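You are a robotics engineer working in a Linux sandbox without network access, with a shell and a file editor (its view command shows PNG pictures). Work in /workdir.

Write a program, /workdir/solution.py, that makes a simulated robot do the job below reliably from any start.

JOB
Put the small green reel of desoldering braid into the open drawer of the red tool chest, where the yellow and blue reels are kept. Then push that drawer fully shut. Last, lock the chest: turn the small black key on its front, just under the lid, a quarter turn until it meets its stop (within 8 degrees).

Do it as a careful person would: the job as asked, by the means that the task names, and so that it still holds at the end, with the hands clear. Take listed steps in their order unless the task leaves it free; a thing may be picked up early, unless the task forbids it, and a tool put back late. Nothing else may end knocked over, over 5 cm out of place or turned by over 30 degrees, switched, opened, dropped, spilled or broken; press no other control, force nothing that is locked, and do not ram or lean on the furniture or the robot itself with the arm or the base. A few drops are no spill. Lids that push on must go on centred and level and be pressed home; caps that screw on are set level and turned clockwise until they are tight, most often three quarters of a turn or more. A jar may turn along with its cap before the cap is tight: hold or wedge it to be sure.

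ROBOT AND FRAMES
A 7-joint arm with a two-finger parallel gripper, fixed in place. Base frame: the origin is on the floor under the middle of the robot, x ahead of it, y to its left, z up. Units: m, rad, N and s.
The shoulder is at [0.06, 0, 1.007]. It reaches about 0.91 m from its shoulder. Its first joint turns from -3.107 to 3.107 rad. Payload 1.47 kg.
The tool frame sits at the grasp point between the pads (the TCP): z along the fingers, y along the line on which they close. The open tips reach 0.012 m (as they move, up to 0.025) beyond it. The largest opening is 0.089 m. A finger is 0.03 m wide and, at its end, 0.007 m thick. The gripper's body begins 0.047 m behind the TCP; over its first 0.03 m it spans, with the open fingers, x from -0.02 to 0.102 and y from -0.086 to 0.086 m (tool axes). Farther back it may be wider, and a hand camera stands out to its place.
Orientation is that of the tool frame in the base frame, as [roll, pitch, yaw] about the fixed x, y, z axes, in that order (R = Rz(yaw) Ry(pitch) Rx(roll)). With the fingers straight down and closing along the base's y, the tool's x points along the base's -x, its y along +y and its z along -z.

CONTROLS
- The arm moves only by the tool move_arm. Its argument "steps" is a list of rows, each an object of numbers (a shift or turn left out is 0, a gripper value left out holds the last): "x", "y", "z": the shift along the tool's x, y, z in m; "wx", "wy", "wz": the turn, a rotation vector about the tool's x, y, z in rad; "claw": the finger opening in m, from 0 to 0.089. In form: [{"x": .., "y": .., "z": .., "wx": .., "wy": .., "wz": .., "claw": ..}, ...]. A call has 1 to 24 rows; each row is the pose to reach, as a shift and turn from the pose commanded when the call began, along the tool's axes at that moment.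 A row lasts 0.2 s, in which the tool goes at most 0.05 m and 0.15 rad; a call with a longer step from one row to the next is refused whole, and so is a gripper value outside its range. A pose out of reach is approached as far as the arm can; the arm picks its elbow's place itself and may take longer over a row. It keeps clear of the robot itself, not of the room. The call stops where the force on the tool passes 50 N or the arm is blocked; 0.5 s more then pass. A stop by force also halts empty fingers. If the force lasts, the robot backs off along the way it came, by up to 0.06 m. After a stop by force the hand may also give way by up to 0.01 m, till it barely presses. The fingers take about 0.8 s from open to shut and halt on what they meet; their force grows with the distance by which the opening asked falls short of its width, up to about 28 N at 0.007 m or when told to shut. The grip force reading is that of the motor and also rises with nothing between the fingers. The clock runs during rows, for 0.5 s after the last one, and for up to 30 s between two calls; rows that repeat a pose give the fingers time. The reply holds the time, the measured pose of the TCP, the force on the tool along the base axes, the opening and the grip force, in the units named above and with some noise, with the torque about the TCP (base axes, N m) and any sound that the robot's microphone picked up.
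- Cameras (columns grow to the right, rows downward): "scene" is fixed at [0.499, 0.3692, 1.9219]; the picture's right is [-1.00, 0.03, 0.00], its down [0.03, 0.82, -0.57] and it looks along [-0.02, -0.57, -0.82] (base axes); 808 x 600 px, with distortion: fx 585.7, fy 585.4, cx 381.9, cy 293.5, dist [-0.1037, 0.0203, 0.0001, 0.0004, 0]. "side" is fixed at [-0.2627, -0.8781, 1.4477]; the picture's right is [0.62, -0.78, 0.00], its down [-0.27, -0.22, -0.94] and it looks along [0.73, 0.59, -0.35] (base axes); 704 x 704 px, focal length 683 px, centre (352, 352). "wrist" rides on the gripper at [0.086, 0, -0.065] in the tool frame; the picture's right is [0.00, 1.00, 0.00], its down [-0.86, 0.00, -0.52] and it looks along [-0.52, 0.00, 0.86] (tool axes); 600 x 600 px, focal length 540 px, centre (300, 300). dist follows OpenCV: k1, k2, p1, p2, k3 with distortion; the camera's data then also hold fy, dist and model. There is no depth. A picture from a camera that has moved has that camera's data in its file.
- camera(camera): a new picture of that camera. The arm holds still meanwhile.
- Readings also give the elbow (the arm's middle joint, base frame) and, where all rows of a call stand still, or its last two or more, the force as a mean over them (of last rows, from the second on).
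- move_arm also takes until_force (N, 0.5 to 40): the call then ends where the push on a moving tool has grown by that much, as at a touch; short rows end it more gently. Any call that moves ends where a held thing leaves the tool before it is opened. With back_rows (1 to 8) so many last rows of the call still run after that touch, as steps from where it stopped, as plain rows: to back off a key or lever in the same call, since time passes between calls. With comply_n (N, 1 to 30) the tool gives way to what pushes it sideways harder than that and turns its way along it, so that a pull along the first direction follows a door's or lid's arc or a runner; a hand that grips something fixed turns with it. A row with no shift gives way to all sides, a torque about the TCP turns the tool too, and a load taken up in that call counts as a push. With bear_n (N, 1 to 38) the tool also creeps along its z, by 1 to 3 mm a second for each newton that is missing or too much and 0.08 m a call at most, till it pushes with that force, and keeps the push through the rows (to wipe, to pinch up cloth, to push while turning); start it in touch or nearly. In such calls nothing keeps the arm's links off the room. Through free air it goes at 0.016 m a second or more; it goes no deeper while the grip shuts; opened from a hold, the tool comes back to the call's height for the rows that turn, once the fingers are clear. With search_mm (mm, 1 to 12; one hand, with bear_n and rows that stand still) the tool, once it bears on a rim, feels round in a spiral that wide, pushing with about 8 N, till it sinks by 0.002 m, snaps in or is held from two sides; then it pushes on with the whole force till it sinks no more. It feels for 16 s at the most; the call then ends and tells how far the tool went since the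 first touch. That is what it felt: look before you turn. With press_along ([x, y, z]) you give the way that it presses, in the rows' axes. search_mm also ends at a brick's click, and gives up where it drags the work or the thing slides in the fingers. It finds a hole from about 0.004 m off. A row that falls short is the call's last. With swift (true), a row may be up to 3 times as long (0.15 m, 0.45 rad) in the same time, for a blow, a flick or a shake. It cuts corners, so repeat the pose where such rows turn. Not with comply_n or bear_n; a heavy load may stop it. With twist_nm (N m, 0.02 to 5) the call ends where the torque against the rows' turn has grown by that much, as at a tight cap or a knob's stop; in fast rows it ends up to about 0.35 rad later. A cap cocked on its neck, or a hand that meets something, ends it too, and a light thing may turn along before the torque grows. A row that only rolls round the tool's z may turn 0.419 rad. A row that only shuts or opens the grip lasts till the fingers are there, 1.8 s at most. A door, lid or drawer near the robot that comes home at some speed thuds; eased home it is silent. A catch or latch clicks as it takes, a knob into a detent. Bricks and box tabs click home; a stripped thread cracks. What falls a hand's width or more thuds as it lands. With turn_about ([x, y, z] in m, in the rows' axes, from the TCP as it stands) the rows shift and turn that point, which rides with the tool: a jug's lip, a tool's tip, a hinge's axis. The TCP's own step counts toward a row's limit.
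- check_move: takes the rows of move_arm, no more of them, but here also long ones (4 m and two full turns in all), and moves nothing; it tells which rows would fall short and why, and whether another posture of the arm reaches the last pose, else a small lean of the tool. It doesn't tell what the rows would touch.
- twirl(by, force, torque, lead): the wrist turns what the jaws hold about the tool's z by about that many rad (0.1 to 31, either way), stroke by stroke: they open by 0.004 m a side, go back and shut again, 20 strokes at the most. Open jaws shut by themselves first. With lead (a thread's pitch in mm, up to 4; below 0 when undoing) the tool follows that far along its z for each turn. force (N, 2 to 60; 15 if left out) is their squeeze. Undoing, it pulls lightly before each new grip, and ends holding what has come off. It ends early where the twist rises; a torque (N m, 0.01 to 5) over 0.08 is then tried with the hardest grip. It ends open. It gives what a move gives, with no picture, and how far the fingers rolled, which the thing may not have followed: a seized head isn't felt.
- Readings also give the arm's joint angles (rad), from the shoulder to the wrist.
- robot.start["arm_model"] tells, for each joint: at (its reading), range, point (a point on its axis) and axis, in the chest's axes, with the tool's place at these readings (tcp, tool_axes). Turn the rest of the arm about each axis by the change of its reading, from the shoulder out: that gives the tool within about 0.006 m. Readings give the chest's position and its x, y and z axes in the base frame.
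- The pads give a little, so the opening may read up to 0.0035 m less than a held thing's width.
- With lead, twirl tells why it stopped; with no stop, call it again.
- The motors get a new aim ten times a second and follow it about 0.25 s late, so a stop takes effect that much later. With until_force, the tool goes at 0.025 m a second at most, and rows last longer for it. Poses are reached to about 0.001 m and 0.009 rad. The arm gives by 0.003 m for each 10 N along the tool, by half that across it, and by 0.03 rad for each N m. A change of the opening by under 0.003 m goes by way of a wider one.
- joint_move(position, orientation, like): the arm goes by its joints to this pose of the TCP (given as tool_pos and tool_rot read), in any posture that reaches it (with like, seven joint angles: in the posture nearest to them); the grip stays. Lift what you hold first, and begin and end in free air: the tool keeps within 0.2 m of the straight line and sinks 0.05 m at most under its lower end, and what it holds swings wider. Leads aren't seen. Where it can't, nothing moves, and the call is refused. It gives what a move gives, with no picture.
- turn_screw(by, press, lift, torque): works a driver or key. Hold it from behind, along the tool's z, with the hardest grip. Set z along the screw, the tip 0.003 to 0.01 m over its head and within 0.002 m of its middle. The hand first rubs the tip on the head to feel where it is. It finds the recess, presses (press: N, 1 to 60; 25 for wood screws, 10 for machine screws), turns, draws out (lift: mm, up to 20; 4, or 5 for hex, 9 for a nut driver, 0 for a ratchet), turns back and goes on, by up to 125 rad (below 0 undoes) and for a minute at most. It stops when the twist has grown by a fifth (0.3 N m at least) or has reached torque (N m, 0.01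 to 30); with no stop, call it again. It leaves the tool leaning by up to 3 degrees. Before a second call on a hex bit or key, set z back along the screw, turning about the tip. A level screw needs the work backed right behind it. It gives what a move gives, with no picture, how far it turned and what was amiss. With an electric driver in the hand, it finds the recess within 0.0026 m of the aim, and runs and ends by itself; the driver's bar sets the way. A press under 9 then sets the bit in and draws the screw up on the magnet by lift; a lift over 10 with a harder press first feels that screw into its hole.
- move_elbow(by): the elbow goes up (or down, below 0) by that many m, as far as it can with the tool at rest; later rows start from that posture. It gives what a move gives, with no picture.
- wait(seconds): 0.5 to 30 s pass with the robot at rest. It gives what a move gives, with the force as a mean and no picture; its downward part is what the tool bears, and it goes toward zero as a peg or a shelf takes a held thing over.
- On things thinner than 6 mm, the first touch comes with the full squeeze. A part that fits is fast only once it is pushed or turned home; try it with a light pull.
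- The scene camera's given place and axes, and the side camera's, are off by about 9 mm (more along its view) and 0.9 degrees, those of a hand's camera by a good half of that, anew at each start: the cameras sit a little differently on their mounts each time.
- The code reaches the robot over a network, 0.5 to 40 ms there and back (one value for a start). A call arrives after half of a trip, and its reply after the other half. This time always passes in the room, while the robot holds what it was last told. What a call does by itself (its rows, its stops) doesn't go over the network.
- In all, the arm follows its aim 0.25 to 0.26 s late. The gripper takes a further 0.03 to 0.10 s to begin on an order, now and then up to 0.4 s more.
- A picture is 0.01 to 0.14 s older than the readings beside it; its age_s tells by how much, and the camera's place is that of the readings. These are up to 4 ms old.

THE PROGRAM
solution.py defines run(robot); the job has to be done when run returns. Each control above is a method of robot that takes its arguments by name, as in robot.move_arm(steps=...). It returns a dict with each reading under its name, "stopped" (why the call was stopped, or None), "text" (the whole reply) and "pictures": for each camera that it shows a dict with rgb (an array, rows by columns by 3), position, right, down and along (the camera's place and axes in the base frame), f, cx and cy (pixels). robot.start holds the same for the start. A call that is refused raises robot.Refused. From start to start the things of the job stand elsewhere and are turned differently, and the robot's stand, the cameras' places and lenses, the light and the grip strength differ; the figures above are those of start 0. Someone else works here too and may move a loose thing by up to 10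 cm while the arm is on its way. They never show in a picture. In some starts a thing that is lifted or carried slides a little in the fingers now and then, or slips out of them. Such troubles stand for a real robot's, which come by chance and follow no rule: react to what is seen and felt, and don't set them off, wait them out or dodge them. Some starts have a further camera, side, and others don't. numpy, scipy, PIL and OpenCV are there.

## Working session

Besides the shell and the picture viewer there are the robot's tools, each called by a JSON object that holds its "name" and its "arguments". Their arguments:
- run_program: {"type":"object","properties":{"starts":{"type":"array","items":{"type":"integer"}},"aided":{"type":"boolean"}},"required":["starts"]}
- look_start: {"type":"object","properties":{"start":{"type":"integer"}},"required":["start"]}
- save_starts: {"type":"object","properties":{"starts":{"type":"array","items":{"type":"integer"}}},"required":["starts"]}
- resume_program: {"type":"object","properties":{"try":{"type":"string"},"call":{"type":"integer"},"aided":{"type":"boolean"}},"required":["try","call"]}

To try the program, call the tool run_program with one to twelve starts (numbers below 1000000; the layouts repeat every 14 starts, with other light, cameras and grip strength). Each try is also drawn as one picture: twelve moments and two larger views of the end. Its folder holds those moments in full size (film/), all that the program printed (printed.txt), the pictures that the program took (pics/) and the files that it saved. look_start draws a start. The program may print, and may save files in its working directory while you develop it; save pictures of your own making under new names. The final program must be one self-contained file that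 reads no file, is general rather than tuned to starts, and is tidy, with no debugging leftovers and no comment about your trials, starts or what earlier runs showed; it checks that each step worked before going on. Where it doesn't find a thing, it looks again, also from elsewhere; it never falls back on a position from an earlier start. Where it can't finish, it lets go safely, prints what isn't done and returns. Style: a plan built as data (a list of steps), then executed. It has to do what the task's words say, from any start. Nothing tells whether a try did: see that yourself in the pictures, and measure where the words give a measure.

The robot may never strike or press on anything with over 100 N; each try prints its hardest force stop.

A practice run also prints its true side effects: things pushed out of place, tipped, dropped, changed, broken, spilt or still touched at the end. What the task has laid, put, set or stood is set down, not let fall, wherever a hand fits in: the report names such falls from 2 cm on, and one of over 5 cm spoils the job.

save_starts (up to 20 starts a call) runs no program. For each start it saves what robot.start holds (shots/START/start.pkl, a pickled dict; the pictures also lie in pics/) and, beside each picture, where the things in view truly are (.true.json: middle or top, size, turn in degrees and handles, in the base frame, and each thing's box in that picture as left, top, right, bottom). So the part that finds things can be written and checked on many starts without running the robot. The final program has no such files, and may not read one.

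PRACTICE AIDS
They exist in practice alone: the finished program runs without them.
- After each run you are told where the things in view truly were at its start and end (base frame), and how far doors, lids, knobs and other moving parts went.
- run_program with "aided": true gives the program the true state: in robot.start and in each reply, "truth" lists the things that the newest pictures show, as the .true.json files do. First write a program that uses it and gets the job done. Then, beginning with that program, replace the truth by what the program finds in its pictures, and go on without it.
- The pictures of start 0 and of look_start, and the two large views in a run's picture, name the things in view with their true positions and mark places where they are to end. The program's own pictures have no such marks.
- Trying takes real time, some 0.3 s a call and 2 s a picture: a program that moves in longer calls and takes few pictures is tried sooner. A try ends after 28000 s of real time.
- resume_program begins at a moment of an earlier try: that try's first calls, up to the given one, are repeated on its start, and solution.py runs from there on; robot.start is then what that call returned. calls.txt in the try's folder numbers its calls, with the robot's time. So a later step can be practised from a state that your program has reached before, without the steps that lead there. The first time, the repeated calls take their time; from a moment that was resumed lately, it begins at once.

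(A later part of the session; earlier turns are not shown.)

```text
truly, at the end (base frame, m): desoldering braid middle [0.723, -0.028, 1.119], turned -113.0 degrees; tool chest braid drawer middle [0.772, 0.047, 1.122], slid to -0.0 (shut 0.0, open 0.212); tool chest lock key middle [0.643, -0.003, 1.231], turned to 90.0 degrees (shut 0.0, open 90.0); tool chest tweezers drawer middle [0.772, 0.047, 1.171], slid to 0.0 (shut 0.0, open 0.212); desoldering braid middle [0.754, 0.047, 1.119], turned -80.0 degrees; tool chest lid middle [0.804, -0.093, 1.29], turned to -0.0 degrees (shut 0.0, open 95.0); desoldering braid middle [0.75, 0.129, 1.119], turned -96.0 degrees; flux pen middle [0.711, -0.236, 1.171], turned -85.0 degrees; tool chest drivers drawer middle [0.769, -0.093, 1.067], slid to 0.0 (shut 0.0, open 0.212); tool chest flux drawer middle [0.772, -0.234, 1.171], slid to 0.0 (shut 0.0, open 0.212); desoldering braid middle [0.849, 0.05, 1.119], turned -84.0 degrees; tool chest stubs drawer middle [0.772, -0.234, 1.122], slid to 0.0 (shut 0.0, open 0.212); tool chest boards drawer middle [0.769, -0.093, 1.006], slid to 0.0 (shut 0.0, open 0.212); desoldering braid middle [0.849, 0.134, 1.119], turned -91.0 degrees; flux pen middle [0.484, 0.179, 0.908], turned -10.0 degrees; brass standoff middle [0.6, 0.19, 0.913], turned -90.0 degrees
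truly, parts that move: tool chest braid drawer slides from 0 (shut) to 212 (open) mm: 150 at the start, -0 to 150 on the way, -0 at the end; tool chest lock key turns from 0 (shut) to 90 (open) degrees: 0 at the start, 0 to 90 on the way, 90 at the end; tool chest lid turns from 0 (shut) to 95 (open) degrees: -0 at the start, -0 to -0 on the way, -0 at the end; tool chest tweezers drawer slides from 0 (shut) to 212 (open) mm: 0 at the start, 0 to 0 on the way, 0 at the end; tool chest flux drawer slides from 0 (shut) to 212 (open) mm: 0 at the start, 0 to 0 on the way, 0 at the end; tool chest drivers drawer slides from 0 (shut) to 212 (open) mm: 0 at the start, 0 to 0 on the way, 0 at the end; tool chest stubs drawer slides from 0 (shut) to 212 (open) mm: 0 at the start, 0 to 0 on the way, 0 at the end; tool chest boards drawer slides from 0 (shut) to 212 (open) mm: 0 at the start, 0 to 0 on the way, 0 at the end
The chest's lock is at [ 0.659 -0.003  1.231] m; its drawer is open by 0.150 m.
The green reel lies at [ 0.563 -0.526  0.906] m, label up.
The green reel lies in the drawer.
The drawer is shut.
The key stands at its stop, turned by 90 degrees.
Done: the reel is in the drawer, the drawer is shut and the chest is locked.

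start 504: the program ran to its end; ended at 122 s after 99 calls; force stops 0; side effects: none; picture: runs/043_start504/film.png
truly, at the start (base frame, m): desoldering braid middle [0.393, -0.708, 0.905], turned -6.0 degrees; inside of the tool chest braid drawer top [0.651, 0.047, 1.114], turned -90.0 degrees; tool chest braid drawer middle [0.622, 0.047, 1.122], slid to 0.15 (shut 0.0, open 0.212); tool chest lock key middle [0.643, -0.003, 1.231], turned to 0.0 degrees (shut 0.0, open 90.0)
truly, at the end (base frame, m): desoldering braid middle [0.747, -0.028, 1.119], turned 55.0 degrees; tool chest braid drawer middle [0.772, 0.047, 1.122], slid to -0.0 (shut 0.0, open 0.212); tool chest lock key middle [0.643, -0.003, 1.231], turned to 90.0 degrees (shut 0.0, open 90.0); tool chest tweezers drawer middle [0.772, 0.047, 1.171], slid to 0.0 (shut 0.0, open 0.212); desoldering braid middle [0.754, 0.047, 1.119], turned -80.0 degrees; tool chest lid middle [0.804, -0.093, 1.29], turned to -0.0 degrees (shut 0.0, open 95.0); desoldering braid middle [0.75, 0.129, 1.119], turned -96.0 degrees; tool chest drivers drawer middle [0.769, -0.093, 1.067], slid to 0.0 (shut 0.0, open 0.212); tool chest flux drawer middle [0.772, -0.234, 1.171], slid to 0.0 (shut 0.0, open 0.212); desoldering braid middle [0.849, 0.05, 1.119], turned -84.0 degrees; tool chest stubs drawer middle [0.772, -0.234, 1.122], slid to 0.0 (shut 0.0, open 0.212); tool chest boards drawer middle [0.769, -0.093, 1.006], slid to 0.0 (shut 0.0, open 0.212); desoldering braid middle [0.849, 0.134, 1.119], turned -91.0 degrees; tool chest spools drawer middle [0.768, -0.093, 0.941], slid to 0.0 (shut 0.0, open 0.212)
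truly, parts that move: tool chest braid drawer slides from 0 (shut) to 212 (open) mm: 150 at the start, -0 to 150 on the way, -0 at the end; tool chest lock key turns from 0 (shut) to 90 (open) degrees: 0 at the start, 0 to 90 on the way, 90 at the end; tool chest tweezers drawer slides from 0 (shut) to 212 (open) mm: 0 at the start, 0 to 0 on the way, 0 at the end; tool chest lid turns from 0 (shut) to 95 (open) degrees: -0 at the start, -0 to -0 on the way, -0 at the end; tool chest drivers drawer slides from 0 (shut) to 212 (open) mm: 0 at the start, 0 to 0 on the way, 0 at the end; tool chest flux drawer slides from 0 (shut) to 212 (open) mm: 0 at the start, 0 to 0 on the way, 0 at the end; tool chest stubs drawer slides from 0 (shut) to 212 (open) mm: 0 at the start, 0 to 0 on the way, 0 at the end; tool chest boards drawer slides from 0 (shut) to 212 (open) mm: 0 at the start, 0 to 0 on the way, 0 at the end
The chest's lock is at [ 0.659 -0.002  1.232] m; its drawer is open by 0.149 m.
The green reel lies at [ 0.393 -0.705  0.906] m, label up.
Could not pick up the reel: the reel has moved.
The green reel lies at [ 0.404 -0.796  0.906] m, label up.
The green reel lies in the drawer.
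The drawer is shut.
The key stands at its stop, turned by 90 degrees.
Done: the reel is in the drawer, the drawer is shut and the chest is locked.

start 505: the program ran to its end; ended at 122 s after 107 calls; force stops 0; side effects: none; picture: runs/043_start505/film.png
truly, at the start (base frame, m): desoldering braid middle [0.474, -0.674, 0.905], turned -8.0 degrees; inside of the tool chest braid drawer top [0.701, 0.047, 1.114], turned -90.0 degrees; tool chest braid drawer middle [0.672, 0.047, 1.122], slid to 0.15 (shut 0.0, open 0.212); tool chest lock key middle [0.693, -0.003, 1.231], turned to 0.0 degrees (shut 0.0, open 90.0)
truly, at the end (base frame, m): desoldering braid middle [0.796, -0.028, 1.119], turned 31.0 degrees; tool chest braid drawer middle [0.822, 0.047, 1.122], slid to -0.0 (shut 0.0, open 0.212); tool chest lock key middle [0.693, -0.003, 1.231], turned to 90.0 degrees (shut 0.0, open 90.0); tool chest tweezers drawer middle [0.822, 0.047, 1.171], slid to 0.0 (shut 0.0, open 0.212); desoldering braid middle [0.804, 0.047, 1.119], turned -80.0 degrees; tool chest lid middle [0.854, -0.093, 1.29], turned to -0.0 degrees (shut 0.0, open 95.0); tweezers middle [0.846, 0.044, 1.168], turned -86.0 degrees; desoldering braid middle [0.8, 0.129, 1.119], turned -96.0 degrees; tool chest drivers drawer middle [0.819, -0.093, 1.067], slid to 0.0 (shut 0.0, open 0.212); flux pen middle [0.819, -0.234, 1.171], turned -88.0 degrees; tool chest flux drawer middle [0.822, -0.234, 1.171], slid to 0.0 (shut 0.0, open 0.212); desoldering braid middle [0.899, 0.05, 1.119], turned -84.0 degrees; tool chest stubs drawer middle [0.822, -0.234, 1.122], slid to 0.0 (shut 0.0, open 0.212); tool chest boards drawer middle [0.819, -0.093, 1.006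], slid to 0.0 (shut 0.0, open 0.212); desoldering braid middle [0.899, 0.134, 1.119], turned -91.0 degrees; flux pen middle [0.534, 0.179, 0.908], turned -10.0 degrees
truly, parts that move: tool chest braid drawer slides from 0 (shut) to 212 (open) mm: 150 at the start, -0 to 150 on the way, -0 at the end; tool chest lock key turns from 0 (shut) to 90 (open) degrees: 0 at the start, 0 to 90 on the way, 90 at the end; tool chest lid turns from 0 (shut) to 95 (open) degrees: -0 at the start, -0 to -0 on the way, -0 at the end; tool chest tweezers drawer slides from 0 (shut) to 212 (open) mm: 0 at the start, 0 to 0 on the way, 0 at the end; tool chest drivers drawer slides from 0 (shut) to 212 (open) mm: 0 at the start, 0 to 0 on the way, 0 at the end; tool chest flux drawer slides from 0 (shut) to 212 (open) mm: 0 at the start, 0 to 0 on the way, 0 at the end; tool chest stubs drawer slides from 0 (shut) to 212 (open) mm: 0 at the start, 0 to 0 on the way, 0 at the end; tool chest boards drawer slides from 0 (shut) to 212 (open) mm: 0 at the start, 0 to 0 on the way, 0 at the end
The chest's lock is at [ 0.709 -0.002  1.231] m; its drawer is open by 0.151 m.
The green reel lies at [ 0.472 -0.672  0.906] m, label up.
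Could not pick up the reel: the reel has moved.
The green reel lies at [ 0.552 -0.711  0.906] m, label up.
The green reel lies in the drawer.
The drawer is shut.
The key stands at its stop, turned by 90 degrees.
Done: the reel is in the drawer, the drawer is shut and the chest is locked.

start 506: the program ran to its end; ended at 109 s after 75 calls; force stops 0; side effects: none; picture: runs/043_start506/film.png
truly, at the start (base frame, m): desoldering braid middle [0.677, 0.025, 0.905], turned -27.0 degrees; inside of the tool chest braid drawer top [0.462, 0.458, 1.114], turned -45.0 degrees; tool chest braid drawer middle [0.441, 0.438, 1.122], slid to 0.15 (shut 0.0, open 0.212); tool chest lock key middle [0.492, 0.417, 1.231], turned to 0.0 degrees (shut 0.0, open 90.0); desoldering braid middle [0.368, 0.481, 1.119], turned -51.0 degrees; desoldering braid middle [0.429, 0.425, 1.119], turned -35.0 degrees; desoldering braid middle [0.494, 0.495, 1.119], turned -39.0 degrees
truly, at the end (base frame, m): desoldering braid middle [0.566, 0.457, 1.119], turned -1.0 degrees; tool chest braid drawer middle [0.547, 0.544, 1.122], slid to -0.0 (shut 0.0, open 0.212); tool chest lock key middle [0.492, 0.417, 1.231], turned to 90.0 degrees (shut 0.0, open 90.0); tweezers middle [0.528, 0.532, 1.168], turned -46.0 degrees; tool chest tweezers drawer middle [0.547, 0.544, 1.171], slid to 0.0 (shut 0.0, open 0.212); desoldering braid middle [0.535, 0.531, 1.119], turned -35.0 degrees; tool chest lid middle [0.669, 0.468, 1.29], turned to -0.0 degrees (shut 0.0, open 95.0); precision screwdriver middle [0.617, 0.416, 1.065], turned -44.0 degrees; desoldering braid middle [0.474, 0.587, 1.119], turned -51.0 degrees; tool chest drivers drawer middle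 [0.645, 0.443, 1.067], slid to 0.0 (shut 0.0, open 0.212); flux pen middle [0.744, 0.344, 1.171], turned -43.0 degrees; tool chest flux drawer middle [0.746, 0.346, 1.171], slid to 0.0 (shut 0.0, open 0.212); desoldering braid middle [0.6, 0.601, 1.119], turned -39.0 degrees; tool chest stubs drawer middle [0.746, 0.346, 1.122], slid to 0.0 (shut 0.0, open 0.212); tool chest boards drawer middle [0.645, 0.443, 1.006], slid to 0.0 (shut 0.0, open 0.212); flux pen middle [0.251, 0.434, 0.908], turned 35.0 degrees
truly, parts that move: tool chest braid drawer slides from 0 (shut) to 212 (open) mm: 150 at the start, -0 to 150 on the way, -0 at the end; tool chest lock key turns from 0 (shut) to 90 (open) degrees: 0 at the start, 0 to 90 on the way, 90 at the end; tool chest lid turns from 0 (shut) to 95 (open) degrees: -0 at the start, -0 to -0 on the way, -0 at the end; tool chest tweezers drawer slides from 0 (shut) to 212 (open) mm: 0 at the start, 0 to 0 on the way, 0 at the end; tool chest drivers drawer slides from 0 (shut) to 212 (open) mm: 0 at the start, 0 to 0 on the way, 0 at the end; tool chest flux drawer slides from 0 (shut) to 212 (open) mm: 0 at the start, 0 to 0 on the way, 0 at the end; tool chest boards drawer slides from 0 (shut) to 212 (open) mm: 0 at the start, 0 to 0 on the way, 0 at the end; tool chest stubs drawer slides from 0 (shut) to 212 (open) mm: 0 at the start, 0 to 0 on the way, 0 at the end
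The chest's lock is at [0.502 0.429 1.231] m; its drawer is open by 0.150 m.
The green reel lies at [0.676 0.024 0.906] m, label up.
The green reel lies in the drawer.
The drawer is shut.
The key stands at its stop, turned by 90 degrees.
Done: the reel is in the drawer, the drawer is shut and the chest is locked.

start 507: the program ran to its end; ended at 174 s after 136 calls; force stops 0; side effects: none; picture: runs/043_start507/film.png
truly, at the start (base frame, m): desoldering braid middle [-0.001, -0.752, 0.905], turned -60.0 degrees; inside of the tool chest braid drawer top [0.529, -0.462, 1.114], turned -135.0 degrees; tool chest braid drawer middle [0.509, -0.441, 1.122], slid to 0.15 (shut 0.0, open 0.212); tool chest lock key middle [0.488, -0.492, 1.231], turned to 0.0 degrees (shut 0.0, open 90.0); desoldering braid middle [0.496, -0.429, 1.119], turned -125.0 degrees
truly, at the end (base frame, m): desoldering braid middle [0.529, -0.566, 1.119], turned -10.0 degrees; tool chest braid drawer middle [0.615, -0.547, 1.122], slid to -0.0 (shut 0.0, open 0.212); tool chest lock key middle [0.488, -0.492, 1.231], turned to 90.0 degrees (shut 0.0, open 90.0); tool chest tweezers drawer middle [0.615, -0.547, 1.171], slid to 0.0 (shut 0.0, open 0.212); desoldering braid middle [0.602, -0.535, 1.119], turned -125.0 degrees; tool chest lid middle [0.538, -0.669, 1.29], turned to -0.0 degrees (shut 0.0, open 95.0); desoldering braid middle [0.658, -0.474, 1.119], turned -141.0 degrees; tool chest drivers drawer middle [0.514, -0.645, 1.067], slid to 0.0 (shut 0.0, open 0.212); tool chest flux drawer middle [0.416, -0.746, 1.171], slid to 0.0 (shut 0.0, open 0.212); desoldering braid middle [0.672, -0.6, 1.119], turned -129.0 degrees; tool chest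 stubs drawer middle [0.416, -0.746, 1.122], slid to 0.0 (shut 0.0, open 0.212); tool chest boards drawer middle [0.513, -0.645, 1.006], slid to 0.0 (shut 0.0, open 0.212); flux pen middle [0.504, -0.251, 0.908], turned -55.0 degrees; brass standoff middle [0.594, -0.325, 0.913], turned -135.0 degrees; tool chest spools drawer middle [0.513, -0.644, 0.941], slid to 0.0 (shut 0.0, open 0.212)
truly, parts that move: tool chest braid drawer slides from 0 (shut) to 212 (open) mm: 150 at the start, -0 to 150 on the way, -0 at the end; tool chest lock key turns from 0 (shut) to 90 (open) degrees: 0 at the start, 0 to 90 on the way, 90 at the end; tool chest lid turns from 0 (shut) to 95 (open) degrees: -0 at the start, -0 to -0 on the way, -0 at the end; tool chest tweezers drawer slides from 0 (shut) to 212 (open) mm: 0 at the start, 0 to 0 on the way, 0 at the end; tool chest drivers drawer slides from 0 (shut) to 212 (open) mm: 0 at the start, 0 to 0 on the way, 0 at the end; tool chest flux drawer slides from 0 (shut) to 212 (open) mm: 0 at the start, 0 to 0 on the way, 0 at the end; tool chest stubs drawer slides from 0 (shut) to 212 (open) mm: 0 at the start, 0 to 0 on the way, 0 at the end; tool chest boards drawer slides from 0 (shut) to 212 (open) mm: 0 at the start, 0 to 0 on the way, 0 at the end
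The chest's lock is at [ 0.501 -0.503  1.231] m; its drawer is open by 0.149 m.
The green reel lies at [ 0.    -0.753  0.906] m, label up.
Could not pick up the reel: the reel has moved.
The green reel lies at [ 0.035 -0.824  0.906] m, label up.
Could not carry the reel to the drawer: the drawer has no room for the reel as it is held.
The green reel lies at [ 0.256 -0.55   0.906] m, label up.
Could not carry the reel to the drawer: the reel slipped out of the fingers.
The green reel lies at [ 0.255 -0.545  0.906] m, label up.
The green reel lies in the drawer.
The drawer is shut.
The key stands at its stop, turned by 90 degrees.
Done: the reel is in the drawer, the drawer is shut and the chest is locked.

start 508: the program ran to its end; ended at 132 s after 98 calls; force stops 0; side effects: none; picture: runs/043_start508/film.png
truly, at the start (base frame, m): desoldering braid middle [0.808, -0.199, 0.905], turned 75.0 degrees; inside of the tool chest braid drawer top [0.462, 0.529, 1.114], turned -45.0 degrees; tool chest braid drawer middle [0.442, 0.509, 1.122], slid to 0.15 (shut 0.0, open 0.212); tool chest lock key middle [0.492, 0.488, 1.231], turned to 0.0 degrees (shut 0.0, open 90.0); desoldering braid middle [0.429, 0.496, 1.119], turned -35.0 degrees; desoldering braid middle [0.368, 0.552, 1.119], turned -51.0 degrees
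truly, at the end (base frame, m): desoldering braid middle [0.569, 0.528, 1.119], turned 108.0 degrees; tool chest braid drawer middle [0.548, 0.615, 1.122], slid to -0.0 (shut 0.0, open 0.212); tool chest lock key middle [0.492, 0.488, 1.231], turned to 90.0 degrees (shut 0.0, open 90.0); tweezers middle [0.529, 0.603, 1.168], turned -46.0 degrees; tool chest tweezers drawer middle [0.548, 0.615, 1.171], slid to 0.0 (shut 0.0, open 0.212); desoldering braid middle [0.535, 0.602, 1.119], turned -35.0 degrees; tool chest lid middle [0.67, 0.538, 1.29], turned to -0.0 degrees (shut 0.0, open 95.0); desoldering braid middle [0.474, 0.658, 1.119], turned -51.0 degrees; tool chest drivers drawer middle [0.645, 0.514, 1.067], slid to 0.0 (shut 0.0, open 0.212); tool chest flux drawer middle [0.746, 0.416, 1.171], slid to 0.0 (shut 0.0, open 0.212); desoldering braid middle [0.6, 0.671, 1.119], turned -39.0 degrees; tool chest stubs drawer middle [0.746, 0.416, 1.122], slid to 0.0 (shut 0.0, open 0.212); tool chest boards drawer middle [0.645, 0.513, 1.006], slid to 0.0 (shut 0.0, open 0.212); desoldering braid middle [0.54, 0.731, 1.119], turned -46.0 degrees; flux pen middle [0.251, 0.504, 0.908], turned 35.0 degrees; brass standoff middle [0.325, 0.594, 0.913], turned -45.0 degrees
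truly, parts that move: tool chest braid drawer slides from 0 (shut) to 212 (open) mm: 150 at the start, -0 to 150 on the way, -0 at the end; tool chest lock key turns from 0 (shut) to 90 (open) degrees: 0 at the start, 0 to 90 on the way, 90 at the end; tool chest lid turns from 0 (shut) to 95 (open) degrees: -0 at the start, -0 to -0 on the way, -0 at the end; tool chest tweezers drawer slides from 0 (shut) to 212 (open) mm: 0 at the start, 0 to 0 on the way, 0 at the end; tool chest flux drawer slides from 0 (shut) to 212 (open) mm: 0 at the start, 0 to 0 on the way, 0 at the end; tool chest drivers drawer slides from 0 (shut) to 212 (open) mm: 0 at the start, 0 to 0 on the way, 0 at the end; tool chest stubs drawer slides from 0 (shut) to 212 (open) mm: 0 at the start, 0 to 0 on the way, 0 at the end; tool chest boards drawer slides from 0 (shut) to 212 (open) mm: 0 at the start, 0 to 0 on the way, 0 at the end
The chest's lock is at [0.504 0.499 1.231] m; its drawer is open by 0.150 m.
The green reel lies at [ 0.809 -0.199  0.905] m, label up.
Could not carry the reel to the drawer: the reel slipped out of the fingers.
The green reel lies at [0.55  0.256 0.905] m, label up.
The green reel lies in the drawer.
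The drawer is shut.
The key stands at its stop, turned by 90 degrees.
Done: the reel is in the drawer, the drawer is shut and the chest is locked.

start 509: the program ran to its end; ended at 111 s after 80 calls; force stops 0; side effects: none; picture: runs/043_start509/film.png
truly, at the start (base frame, m): desoldering braid middle [0.089, -0.809, 0.905], turned -156.0 degrees; inside of the tool chest braid drawer top [0.564, -0.497, 1.114], turned -135.0 degrees; tool chest braid drawer middle [0.544, -0.477, 1.122], slid to 0.15 (shut 0.0, open 0.212); tool chest lock key middle [0.523, -0.527, 1.231], turned to 0.0 degrees (shut 0.0, open 90.0)
truly, at the end (base frame, m): desoldering braid middle [0.564, -0.603, 1.119], turned -128.0 degrees; tool chest braid drawer middle [0.65, -0.583, 1.122], slid to -0.0 (shut 0.0, open 0.212); tool chest lock key middle [0.523, -0.527, 1.231], turned to 90.0 degrees (shut 0.0, open 90.0); tool chest tweezers drawer middle [0.65, -0.583, 1.171], slid to 0.0 (shut 0.0, open 0.212); desoldering braid middle [0.637, -0.57, 1.119], turned -125.0 degrees; tool chest lid middle [0.574, -0.705, 1.29], turned to -0.0 degrees (shut 0.0, open 95.0); desoldering braid middle [0.693, -0.51, 1.119], turned -141.0 degrees; flux pen middle [0.406, -0.74, 1.171], turned -130.0 degrees; tool chest drivers drawer middle [0.549, -0.68, 1.067], slid to 0.0 (shut 0.0, open 0.212); tool chest flux drawer middle [0.452, -0.782, 1.171], slid to 0.0 (shut 0.0, open 0.212); desoldering braid middle [0.707, -0.635, 1.119], turned -129.0 degrees; tool chest stubs drawer middle [0.452, -0.782, 1.122], slid to 0.0 (shut 0.0, open 0.212); tool chest boards drawer middle [0.549, -0.68, 1.006], slid to 0.0 (shut 0.0, open 0.212); desoldering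 braid middle [0.766, -0.576, 1.119], turned -136.0 degrees; flux pen middle [0.54, -0.286, 0.908], turned -55.0 degrees; brass standoff middle [0.629, -0.36, 0.913], turned -135.0 degrees
truly, parts that move: tool chest braid drawer slides from 0 (shut) to 212 (open) mm: 150 at the start, -0 to 150 on the way, -0 at the end; tool chest lock key turns from 0 (shut) to 90 (open) degrees: 0 at the start, 0 to 90 on the way, 90 at the end; tool chest lid turns from 0 (shut) to 95 (open) degrees: -0 at the start, -0 to -0 on the way, -0 at the end; tool chest tweezers drawer slides from 0 (shut) to 212 (open) mm: 0 at the start, 0 to 0 on the way, 0 at the end; tool chest drivers drawer slides from 0 (shut) to 212 (open) mm: 0 at the start, 0 to 0 on the way, 0 at the end; tool chest flux drawer slides from 0 (shut) to 212 (open) mm: 0 at the start, 0 to 0 on the way, 0 at the end; tool chest boards drawer slides from 0 (shut) to 212 (open) mm: 0 at the start, 0 to 0 on the way, 0 at the end; tool chest stubs drawer slides from 0 (shut) to 212 (open) mm: 0 at the start, 0 to 0 on the way, 0 at the end
The chest's lock is at [ 0.536 -0.538  1.232] m; its drawer is open by 0.150 m.
The green reel lies at [ 0.09  -0.807  0.906] m, label up.
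The green reel lies in the drawer.
The drawer is shut.
The key stands at its stop, turned by 90 degrees.
Done: the reel is in the drawer, the drawer is shut and the chest is locked.

start 510: the program ran to its end; ended at 108 s after 75 calls; force stops 0; side effects: none; picture: runs/043_start510/film.png
truly, at the start (base frame, m): desoldering braid middle [0.034, -0.728, 0.905], turned 125.0 degrees; inside of the tool chest braid drawer top [0.494, -0.497, 1.114], turned -135.0 degrees; tool chest braid drawer middle [0.473, -0.477, 1.122], slid to 0.15 (shut 0.0, open 0.212); tool chest lock key middle [0.453, -0.527, 1.231], turned to 0.0 degrees (shut 0.0, open 90.0); desoldering braid middle [0.461, -0.464, 1.119], turned -125.0 degrees; desoldering braid middle [0.516, -0.404, 1.119], turned -141.0 degrees
truly, at the end (base frame, m): desoldering braid middle [0.494, -0.603, 1.119], turned 157.0 degrees; tool chest braid drawer middle [0.58, -0.583, 1.122], slid to -0.0 (shut 0.0, open 0.212); tool chest lock key middle [0.453, -0.527, 1.231], turned to 90.0 degrees (shut 0.0, open 90.0); tool chest tweezers drawer middle [0.58, -0.583, 1.171], slid to 0.0 (shut 0.0, open 0.212); desoldering braid middle [0.567, -0.57, 1.119], turned -125.0 degrees; tool chest lid middle [0.503, -0.705, 1.29], turned to -0.0 degrees (shut 0.0, open 95.0); desoldering braid middle [0.622, -0.51, 1.119], turned -141.0 degrees; tool chest drivers drawer middle [0.478, -0.68, 1.067], slid to 0.0 (shut 0.0, open 0.212); tool chest flux drawer middle [0.381, -0.782, 1.171], slid to 0.0 (shut 0.0, open 0.212); desoldering braid middle [0.636, -0.635, 1.119], turned -129.0 degrees; tool chest stubs drawer middle [0.381, -0.782, 1.122], slid to 0.0 (shut 0.0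, open 0.212); tool chest boards drawer middle [0.478, -0.68, 1.006], slid to 0.0 (shut 0.0, open 0.212); desoldering braid middle [0.695, -0.576, 1.119], turned -136.0 degrees; flux pen middle [0.469, -0.286, 0.908], turned -55.0 degrees; brass standoff middle [0.559, -0.361, 0.913], turned -135.0 degrees; tool chest spools drawer middle [0.478, -0.68, 0.941], slid to 0.0 (shut 0.0, open 0.212)
truly, parts that move: tool chest braid drawer slides from 0 (shut) to 212 (open) mm: 150 at the start, -0 to 150 on the way, -0 at the end; tool chest lock key turns from 0 (shut) to 90 (open) degrees: 0 at the start, 0 to 90 on the way, 90 at the end; tool chest tweezers drawer slides from 0 (shut) to 212 (open) mm: 0 at the start, 0 to 0 on the way, 0 at the end; tool chest lid turns from 0 (shut) to 95 (open) degrees: -0 at the start, -0 to -0 on the way, -0 at the end; tool chest drivers drawer slides from 0 (shut) to 212 (open) mm: 0 at the start, 0 to 0 on the way, 0 at the end; tool chest flux drawer slides from 0 (shut) to 212 (open) mm: 0 at the start, 0 to 0 on the way, 0 at the end; tool chest boards drawer slides from 0 (shut) to 212 (open) mm: 0 at the start, 0 to 0 on the way, 0 at the end; tool chest stubs drawer slides from 0 (shut) to 212 (open) mm: 0 at the start, 0 to 0 on the way, 0 at the end
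The chest's lock is at [ 0.465 -0.538  1.231] m; its drawer is open by 0.150 m.
The green reel lies at [ 0.034 -0.727  0.905] m, label up.
The green reel lies in the drawer.
The drawer is shut.
The key stands at its stop, turned by 90 degrees.
Done: the reel is in the drawer, the drawer is shut and the chest is locked.

start 511: the program ran to its end; ended at 143 s after 106 calls; force stops 0; side effects: none; picture: runs/043_start511/film.png
truly, at the start (base frame, m): desoldering braid middle [0.512, -0.417, 0.905], turned -130.0 degrees; inside of the tool chest braid drawer top [0.751, 0.097, 1.114], turned -90.0 degrees; tool chest braid drawer middle [0.722, 0.097, 1.122], slid to 0.15 (shut 0.0, open 0.212); tool chest lock key middle [0.743, 0.047, 1.231], turned to 0.0 degrees (shut 0.0, open 90.0)
truly, at the end (base frame, m): desoldering braid middle [0.824, 0.021, 1.119], turned -108.0 degrees; tool chest braid drawer middle [0.872, 0.097, 1.122], slid to -0.0 (shut 0.0, open 0.212); tool chest lock key middle [0.743, 0.047, 1.231], turned to 90.0 degrees (shut 0.0, open 90.0); tool chest tweezers drawer middle [0.872, 0.097, 1.171], slid to 0.0 (shut 0.0, open 0.212); desoldering braid middle [0.854, 0.097, 1.119], turned -80.0 degrees; tool chest lid middle [0.904, -0.043, 1.29], turned to -0.0 degrees (shut 0.0, open 95.0); desoldering braid middle [0.85, 0.179, 1.119], turned -96.0 degrees; tool chest drivers drawer middle [0.869, -0.043, 1.067], slid to 0.0 (shut 0.0, open 0.212); tool chest flux drawer middle [0.872, -0.184, 1.171], slid to 0.0 (shut 0.0, open 0.212); desoldering braid middle [0.949, 0.1, 1.119], turned -84.0 degrees; tool chest stubs drawer middle [0.872, -0.184, 1.122], slid to 0.0 (shut 0.0, open 0.212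); tool chest boards drawer middle [0.869, -0.043, 1.006], slid to 0.0 (shut 0.0, open 0.212); desoldering braid middle [0.949, 0.184, 1.119], turned -91.0 degrees; flux pen middle [0.584, 0.229, 0.908], turned -10.0 degrees; brass standoff middle [0.7, 0.24, 0.913], turned -90.0 degrees; tool chest spools drawer middle [0.868, -0.043, 0.941], slid to 0.0 (shut 0.0, open 0.212)
truly, parts that move: tool chest braid drawer slides from 0 (shut) to 212 (open) mm: 150 at the start, -0 to 150 on the way, -0 at the end; tool chest lock key turns from 0 (shut) to 90 (open) degrees: 0 at the start, 0 to 90 on the way, 90 at the end; tool chest lid turns from 0 (shut) to 95 (open) degrees: -0 at the start, -0 to -0 on the way, -0 at the end; tool chest tweezers drawer slides from 0 (shut) to 212 (open) mm: 0 at the start, 0 to 0 on the way, 0 at the end; tool chest drivers drawer slides from 0 (shut) to 212 (open) mm: 0 at the start, 0 to 0 on the way, 0 at the end; tool chest flux drawer slides from 0 (shut) to 212 (open) mm: 0 at the start, 0 to 0 on the way, 0 at the end; tool chest stubs drawer slides from 0 (shut) to 212 (open) mm: 0 at the start, 0 to 0 on the way, 0 at the end; tool chest boards drawer slides from 0 (shut) to 212 (open) mm: 0 at the start, 0 to 0 on the way, 0 at the end
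The chest's lock is at [0.758 0.048 1.232] m; its drawer is open by 0.150 m.
The green reel lies at [ 0.51  -0.417  0.906] m, label up.
Could not pick up the reel: the reel has gone from under the hand.
The green reel lies at [ 0.536 -0.328  0.906] m, label up.
Could not pick up the reel: the reel slipped out of the fingers.
The green reel lies at [ 0.522 -0.32   0.906] m, label up.
The green reel lies in the drawer.
The drawer is shut.
The key stands at its stop, turned by 90 degrees.
Done: the reel is in the drawer, the drawer is shut and the chest is locked.
```

```bash
cd /workdir && sed -n 420,830p solution.py
```

```text
def coloured_outlines(view, colour):
    """Outlines of the patches of a colour, each cut where its colour has half faded."""
    mask = cv2.morphologyEx(colour_mask(view.rgb, colour), cv2.MORPH_CLOSE, np.ones((3, 3)))
    strength = excess(view.rgb, colour)
    count, labels, stats, _ = cv2.connectedComponentsWithStats(mask)
    for label in range(1, count):
        if stats[label, cv2.CC_STAT_AREA] < 20:
            continue
        patch = labels == label
        around = cv2.dilate(patch.astype(np.uint8), np.ones((5, 5))) > 0
        rows, columns = np.nonzero(around & (strength > 0.4 * np.median(strength[patch])))
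        if len(rows) >= 20:
            yield cv2.convexHull(np.column_stack([columns, rows]))[:, 0]


def find_reels(view, colour, chest):
    """Patches of a colour read as reels lying in the drawer or on the bench, best fit first.

    distance is what the patch's size implies; misfit is 0 for a whole reel lying flat there.
    """
    reels = []
    for outline in coloured_outlines(view, colour):
        rays = view.rays(outline)
        axis = unit(rays.min(0) + rays.max(0))
        across = np.linalg.svd(axis[None])[2][1:]
        flat = view.f * (rays @ across.T) / (rays @ axis)[:, None]
        moments = cv2.moments(flat.astype(np.float32))
        area = moments["m00"]
        if area < 12 or axis[2] > -0.15:
            continue
        offset = np.array([moments["m10"], moments["m01"]]) / area
        direction = unit(axis + offset @ across / view.f)
        spread = [[moments["mu20"], moments["mu11"]], [moments["mu11"], moments["mu02"]]]
        minor, major = 2 * np.sqrt(np.linalg.eigvalsh(spread) / area)
        distance = REEL_COLOUR_RADIUS * view.f / (major + 0.2)

        centre = view.at_height(direction, chest.floor + REEL_HEIGHT / 2)
        if view.position[2] < centre[2] or not chest.over_drawer(centre):
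            centre = view.at_height(direction, chest.bench + REEL_HEIGHT / 2)
        steep = -direction[2]
        flattening = min(1, steep + 0.17 * np.sqrt(1 - steep ** 2))
        misfit = (abs(np.log(distance / np.linalg.norm(centre - view.position)))
                  + abs(minor / major - flattening) + 3 * abs(1 - area / (np.pi * minor * major)))
        reels.append(Reel(centre, direction, distance, misfit))
    return sorted(reels, key=lambda reel: reel.misfit)


def shows_label(view, centre):
    """Whether a green reel lies with its white label up; its underside is plain."""
    x, y = np.mgrid[-0.018:0.018:0.001, -0.018:0.018:0.001]
    top = centre + np.stack([x, y, 0 * x + REEL_HEIGHT / 2], -1)
    greenness = purity(view.colours_at(top), "green")
    return np.median(greenness[np.hypot(x, y) < 0.006]) < 0.5 * np.percentile(greenness, 80)


def key_angle(views, chest):
    """How far the key's flat black bow is turned clockwise from upright, in degrees."""
    lights = [np.log(view.rgb.max(-1) + 8) for view in views]

    def contrast(view, light, angle):
        corners = box_corners(KEY_BOW) @ turned([np.radians(angle), 0, 0]).T
        outline = cv2.convexHull(np.int32(view.project(chest.point(*corners.T)) * 16))
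        bow = cv2.fillConvexPoly(np.zeros(light.shape, np.uint8), outline, 1, shift=4)
        around = cv2.dilate(bow, np.ones((9, 9))) > bow
        return light[around].mean() - light[bow > 0].mean() if bow.any() else 0.0

    return max(range(-44, 136, 2), key=lambda angle: sum(
        contrast(view, light, angle) for view, light in zip(views, lights)))


def clutter_around(view, centre):
    """Points near a reel where something other than the plain surface shows."""
    x, y = np.mgrid[-0.07:0.07:0.001, -0.07:0.07:0.001]
    points = centre + np.stack([x, y, 0 * x], -1)
    rgb, beside = view.colours_at(points), np.hypot(x, y) > REEL_RADIUS + 0.004
    plain = np.median(rgb[beside], axis=0)
    odd = beside & (np.abs(rgb - plain).max(-1) > 25 + 0.2 * plain.max())
    return points[cv2.morphologyEx(odd.astype(np.uint8), cv2.MORPH_OPEN, np.ones((5, 5))) > 0]


def drawer_contents(view, chest):
    """Points on the yellow and blue reels that the drawer shows."""
    rows, columns = np.nonzero(colour_mask(view.rgb, "yellow") | colour_mask(view.rgb, "blue"))
    if not len(rows):
        return np.zeros((0, 3))
    rays = view.rays(np.column_stack([columns, rows])[::7])
    points = view.at_height(rays, chest.floor + REEL_HEIGHT / 2)
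    return points[chest.over_drawer(points)]


class Calibration:
    """Finds how the hand camera really sits, from landmarks seen in several poses.

    The first landmark is the lock; the others are reels lying in the drawer.
    """

    def __init__(self, lock):
        self.mount, self.landmarks, self.sightings = np.zeros(6), [lock], []

    def see_lock(self, view, ray):
        self.sightings.append((view, 0, view.project(view.position + ray)))

    def see_reel(self, view, reel):
        gaps = np.linalg.norm(np.array(self.landmarks) - reel.centre, axis=1)
        index = gaps.argmin()
        if gaps[index] > REEL_RADIUS:
            index = len(self.landmarks)
            self.landmarks.append(reel.centre)
        self.sightings.append((view, index, view.project(reel.centre)))

    def solve(self):
        """Updates the mount and the landmarks; returns the typical error left, in pixels."""
        def errors(values):
            mount, points = values[:6], values[6:].reshape(-1, 3)
            seen = [view.mounted(mount).project(points[index]) - pixel
                    for view, index, pixel in self.sightings]
            depth = points[1:, 2] - points[0, 2] - DRAWER_FLOOR - REEL_HEIGHT / 2
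            height = points[0, 2] + BODY[0][2] - BENCH_HEIGHT
            return np.concatenate([np.ravel(seen) / 0.5, depth / 0.001, [height / 0.02],
                                   mount[:3] / 0.004, mount[3:] / 0.008])

        fit = least_squares(errors, np.concatenate([self.mount, *self.landmarks]),
                            loss="soft_l1", f_scale=2, x_scale=0.005)
        self.mount, self.landmarks = fit.x[:6], list(fit.x[6:].reshape(-1, 3))
        return 0.5 * np.median(np.abs(fit.fun[:2 * len(self.sightings)]))


# ---------------------------------------------------------------- the hand

class Hand:
    """The robot's controls in terms of poses in the base frame."""

    MOST_ROWS, SETTLING_ROWS = 24, 2

    def __init__(self, robot):
        self.robot, self.reading = robot, robot.start

    @property
    def pose(self):
        return Pose(np.array(self.reading["tool_pos"]),
                    Rotation.from_euler("xyz", self.reading["tool_rot"]).as_matrix())

    @property
    def opening(self):
        return self.reading["grip_width"]

    def holds(self, widths):
        return widths[0] < self.opening < widths[1] and self.reading["grasp_force"] > 8

    def is_at(self, pose):
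        position, axes = self.pose
        return (np.linalg.norm(pose.position - position) < 0.008
                and np.linalg.norm(turn_between(axes, pose.axes)) < 0.04)

    def rows(self, poses):
        position, axes = self.pose
        return [dict(zip(("x", "y", "z", "wx", "wy", "wz"), map(float, np.concatenate(
            [axes.T @ (pose.position - position), turn_between(axes, pose.axes)]))))
            for pose in poses]

    def reaches(self, route):
        return "would fall short" not in self.robot.check_move(steps=self.rows(route))

    def stretches(self, route, step, turn):
        """The way through the poses of a route, cut into lists of poses that fill a call each."""
        poses = [pose for start, end in zip([self.pose, *route], route)
                 for pose in between(start, end, step, turn)]
        room = self.MOST_ROWS - self.SETTLING_ROWS
        return [poses[first:first + room] for first in range(0, len(poses), room)]

    def go(self, poses, **limits):
        """One call. Returns why it was stopped, or None."""
        rows = self.rows(poses + poses[-1:] * self.SETTLING_ROWS)
        self.reading = self.robot.move_arm(steps=rows, **limits)
        return self.reading["stopped"]

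    def follow(self, route, step=0.04, turn=0.13, **limits):
        """Goes through the poses of a route. Returns why it did not get to the end, or None."""
        for poses in self.stretches(route, step, turn):
            stopped = self.go(poses, **limits)
            if stopped or not self.is_at(poses[-1]):
                return stopped or "the arm fell short"
        return None

    def move(self, *route, **pace):
        """A move through free air."""
        stopped = self.follow(route, **pace)
        require(not stopped, stopped)

    def feel(self, goal, force, step):
        """A guarded move toward a goal. Tells whether it ended at a touch."""
        way = unit(goal.position - self.pose.position)
        for poses in self.stretches([goal], step, turn=0.13):
            stopped = self.go(poses, until_force=force)
            require(not stopped or "force" in stopped, stopped)
            # A call's limit counts only what has built up within that call.
            if stopped or -way @ self.reading["wrist_force"] > force:
                return True
            require(self.is_at(poses[-1]), "the arm fell short")
        return False

    def grip(self, opening):
        self.reading = self.robot.move_arm(steps=[{"claw": opening}])

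    def roll_to(self, axes):
        """Rolls about the fingers toward some axes, the way round that suits the last joint."""
        now = self.pose
        x = now.axes.T @ axes[:, 0]
        joint = self.reading["joint angles"][-1]
        roll = (np.arctan2(x[1], x[0]) + joint + np.pi) % (2 * np.pi) - np.pi - joint
        self.move(*[Pose(now.position, now.axes @ turned([0, 0, roll * part]))
                    for part in (1 / 3, 2 / 3, 1)])

    def is_twisted(self):
        """Whether the upper arm or the forearm has turned far about its own length."""
        joints = self.reading["joint angles"]
        return max(abs(joints[2]), abs(joints[4])) > 1.2

    def go_by_joints(self, pose, like):
        self.reading = self.robot.joint_move(
            position=pose.position.tolist(), like=like,
            orientation=Rotation.from_matrix(pose.axes).as_euler("xyz").tolist())

    def untwist_to(self, pose):
        """Goes to a pose with the elbow up and the wrist the right way round. Needs free air."""
        self.go_by_joints(pose, [float(bearing(pose.position)), -0.6, 0.0, 1.9, 0.0, 0.45, 0.0])

    def unlock_elbow(self):
        """An arm stretched past straight cannot draw in along a line; by its joints it can."""
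        joints, pose = self.reading["joint angles"], self.pose
        if joints[3] < ELBOW_STRAIGHT + 0.05:
            nearer = shifted(pose, 0.02 * UP - 0.04 * heading(bearing(pose.position)))
            self.go_by_joints(nearer, [*joints[:3], ELBOW_STRAIGHT + 0.6, *joints[4:]])

    def picture(self, camera):
        return View(self.robot.camera(camera=camera)["pictures"][camera])


# ---------------------------------------------------------------- the job

class Job:
    """The steps of the job and what they have learnt. A step that fails raises Setback."""

    def __init__(self, robot):
        self.hand = Hand(robot)
        self.fixed_views = {name: View(picture) for name, picture in robot.start["pictures"].items()
                            if name != "wrist"}
        self.chest_sought = False
        self.calibration = self.chest = None
        self.contents = None  # points on the drawer's other reels
        self.reel = None      # where the green reel was last known to be
        self.clutter = None   # points of what lies around it
        self.label_up = None  # a reel that has fallen may lie the other way up
        self.tilt = None      # of the fingers that hold it
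        self.spot = None      # the pose that sets it down in the drawer
        self.tries_in_drawer = 0  # at getting hold of it again, after it fell in

    # -- getting about

    def calibrated(self, view):
        return view.mounted(self.calibration.mount) if self.calibration else view

    def look(self):
        return self.calibrated(self.hand.picture("wrist"))

    def route_to(self, goal):
        """The shortest of a few routes that keeps the hand off the chest and is in reach."""
        chest, start = self.chest, self.hand.pose
        now, then = chest.hand_gaps([start, goal], self.hand.opening)
        if then.min() < LEAST_GAP:
            return None
        # A part of the hand that starts closer than the least gap may only come away.
        margins = np.minimum(np.clip(min(*now, *then), LEAST_GAP, 0.016), now) - 0.001

        def detours(pose):
            shifts = chest.ways_round(pose, self.hand.opening)
            return [[]] + [[shifted(pose, shift)] for shift in shifts]

        def length(route):
            positions = [pose.position for pose in [start] + route]
            return np.linalg.norm(np.diff(positions, axis=0), axis=1).sum() + 0.001 * len(route)

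        def is_clear(route):
            poses = [pose for a, b in zip([start] + route, route)
                     for pose in between(a, b, 0.01, 0.1)]
            return (chest.hand_gaps(poses, self.hand.opening) >= margins).all()

        routes = sorted((leave + arrive + [goal] for leave in detours(start)
                         for arrive in detours(goal)), key=length)
        clear = itertools.islice(filter(is_clear, routes), 5)
        beyond = shifted(goal, 0.025 * heading(bearing(goal.position)))  # keeps the elbow bent
        return next((route for route in clear if self.hand.reaches([*route, beyond])), None)

    def travel(self, *goals):
        """Goes to the first of the goals that has a route. Tells whether one had."""
        route = next(filter(None, map(self.route_to, goals)), None)
        if route:
            self.hand.move(*route)
        return bool(route)

    def chest_pose(self, u, v, w, tilt, roll=0.0):
        return Pose(self.chest.point(u, v, w), facing(self.chest.yaw, tilt, roll))

    # -- the chest

    def look_around(self):
        """New pictures from the fixed cameras, and from the hand ahead and to both sides."""
        hand, views = self.hand, []
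        for yaw in (-0.8, 0.0, 0.8):
            if not views:
                hand.roll_to(facing(yaw, 68))
            if not hand.follow([aloft(yaw, 0.36, 0.39, 68)]):
                views.append(hand.picture("wrist"))
        return [hand.picture(name) for name in self.fixed_views] + views

    def find_chest(self):
        """Places the chest roughly: by the scene camera at first, and then by looking around."""
        again, self.chest_sought = self.chest_sought, True
        self.chest = self.calibration = None
        self.chest = fit_chest(self.look_around() if again else [self.fixed_views["scene"]])
        require(self.chest, "no red chest in sight")
        self.hand.roll_to(facing(self.chest.yaw, 0))

    def read_chest(self, view, window):
        """Adds a view's landmarks to the calibration and moves the chest to suit."""
        chest, calibration, view = self.chest, self.calibration, self.calibrated(view)
        ray = find_lock(view, chest, window)
        if ray is None:
            return False
        calibration.see_lock(view, ray)
        for colour in ("yellow", "blue") if chest.opening else ():
            for reel in find_reels(view, colour, chest):
                if reel.misfit < 0.2 and chest.over_drawer(reel.centre):
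                    calibration.see_reel(view, reel)
        require(calibration.solve() < 1.5, "the views of the chest do not agree")
        chest.origin = calibration.landmarks[0] - COLLAR_U * heading(chest.yaw)
        return True

    def read_drawer(self, views):
        """Takes the chest's yaw and the drawer's opening from the drawer's rim."""
        chest = self.chest
        rims = [find_drawer_rim(self.calibrated(view), chest) for view in views]
        rims = [chest.local(rim) for rim in rims if rim is not None]
        require(rims, "no open drawer in sight")
        slope, at_lock = np.median([np.polyfit(rim[:, 1], rim[:, 0], 1) for rim in rims], axis=0)
        chest.yaw -= np.arctan(slope)
        chest.opening = RIM_U - at_lock / np.hypot(1, slope)

    def measure_chest(self):
        """Measures the lock and the drawer from several poses, which calibrates the camera."""
        chest = self.chest
        chest.opening = 0.2  # until it is measured, keep clear of a drawer that is far out
        for u, v in ((-0.2, 0.03), (-0.28, -0.07), (-0.24, 0.13)):
            if self.travel(self.chest_pose(u, v, 0.16, 45), self.chest_pose(u + 0.04, v, 0.18, 35)):
                views = [self.look()]
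                ray = search_lock(views[0], chest)
                if ray is not None:
                    break
        else:
            raise Setback("the lock is not in sight")
        chest.origin = views[0].at_height(ray, chest.origin[2])
        self.calibration = Calibration(chest.origin)
        self.read_drawer(views)
        sighted = self.read_chest(views[0], 0.02)
        for stand in ((-0.15, 0.02, 0.06, 60, 0), (-0.15, 0.06, 0.10, 45, -55),
                      (-0.15, -0.02, 0.10, 45, 55), (-0.13, 0.02, 0.11, 35, 0)):
            if self.travel(self.chest_pose(*stand)):
                views.append(self.look())
                sighted += self.read_chest(views[-1], 0.02)
        require(sighted >= 3, "the lock was seen too seldom")
        self.read_drawer(views)
        self.contents = drawer_contents(self.calibrated(views[-1]), chest)
        require(len(self.contents), "the open drawer holds no yellow or blue reels")
        print(f"The chest's lock is at {chest.origin.round(3)} m; "
              f"its drawer is open by {chest.opening:.3f} m.")

    # -- finding the reel

    def green_reels(self, view, misfit):
        return [reel for reel in find_reels(view, "green", self.chest)
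                if reel.misfit < misfit and np.linalg.norm(reel.centre - SHOULDER) < REACH
                and reel.distance < 4 * np.linalg.norm(reel.centre - view.position)]

    def look_down_at(self, point):
        """A picture from well above a point, or None where the hand cannot get one."""
        chest = self.chest
        if chest.in_drawer(point):
            stands = [self.chest_pose(-0.14, 0.02, 0.06, tilt) for tilt in (38, 50)]
        else:
            yaws = (bearing(point), chest.yaw, chest.yaw + 0.8)
            stands = [camera_pose(point, distance, facing(yaw, tilt))
                      for distance in (0.3, 0.22) for yaw in yaws for tilt in (30, 45, 60, 80)]
            stands = [stand for stand in stands if not chest.hides(point, stand)]
        return self.look() if self.travel(*stands) else None

    def places_to_search(self):
        """Where the reel was last, then what the fixed cameras suggest, then the whole bench."""
        chest, first_time = self.chest, self.reel is None
        if not first_time:
            yield self.reel
        for name, view in self.fixed_views.items():
            view = view if first_time else self.hand.picture(name)
            yield from (reel.centre for reel in self.green_reels(view, 0.6)[:2])
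        yield chest.point(-chest.opening / 2, np.mean(DRAWER_V), DRAWER_FLOOR + REEL_HEIGHT / 2)
        for u, v in ((-0.17, -0.25), (-0.17, -0.45), (-0.17, -0.65), (0.05, -0.55), (-0.17, -0.85),
                     (-0.12, -0.05), (-0.12, 0.15)):
            yield chest.point(u, v, BODY[0][2] + REEL_HEIGHT / 2)

    def find_reel(self):
        """Looks at one place after another, following any green patch until it is in full view."""
```

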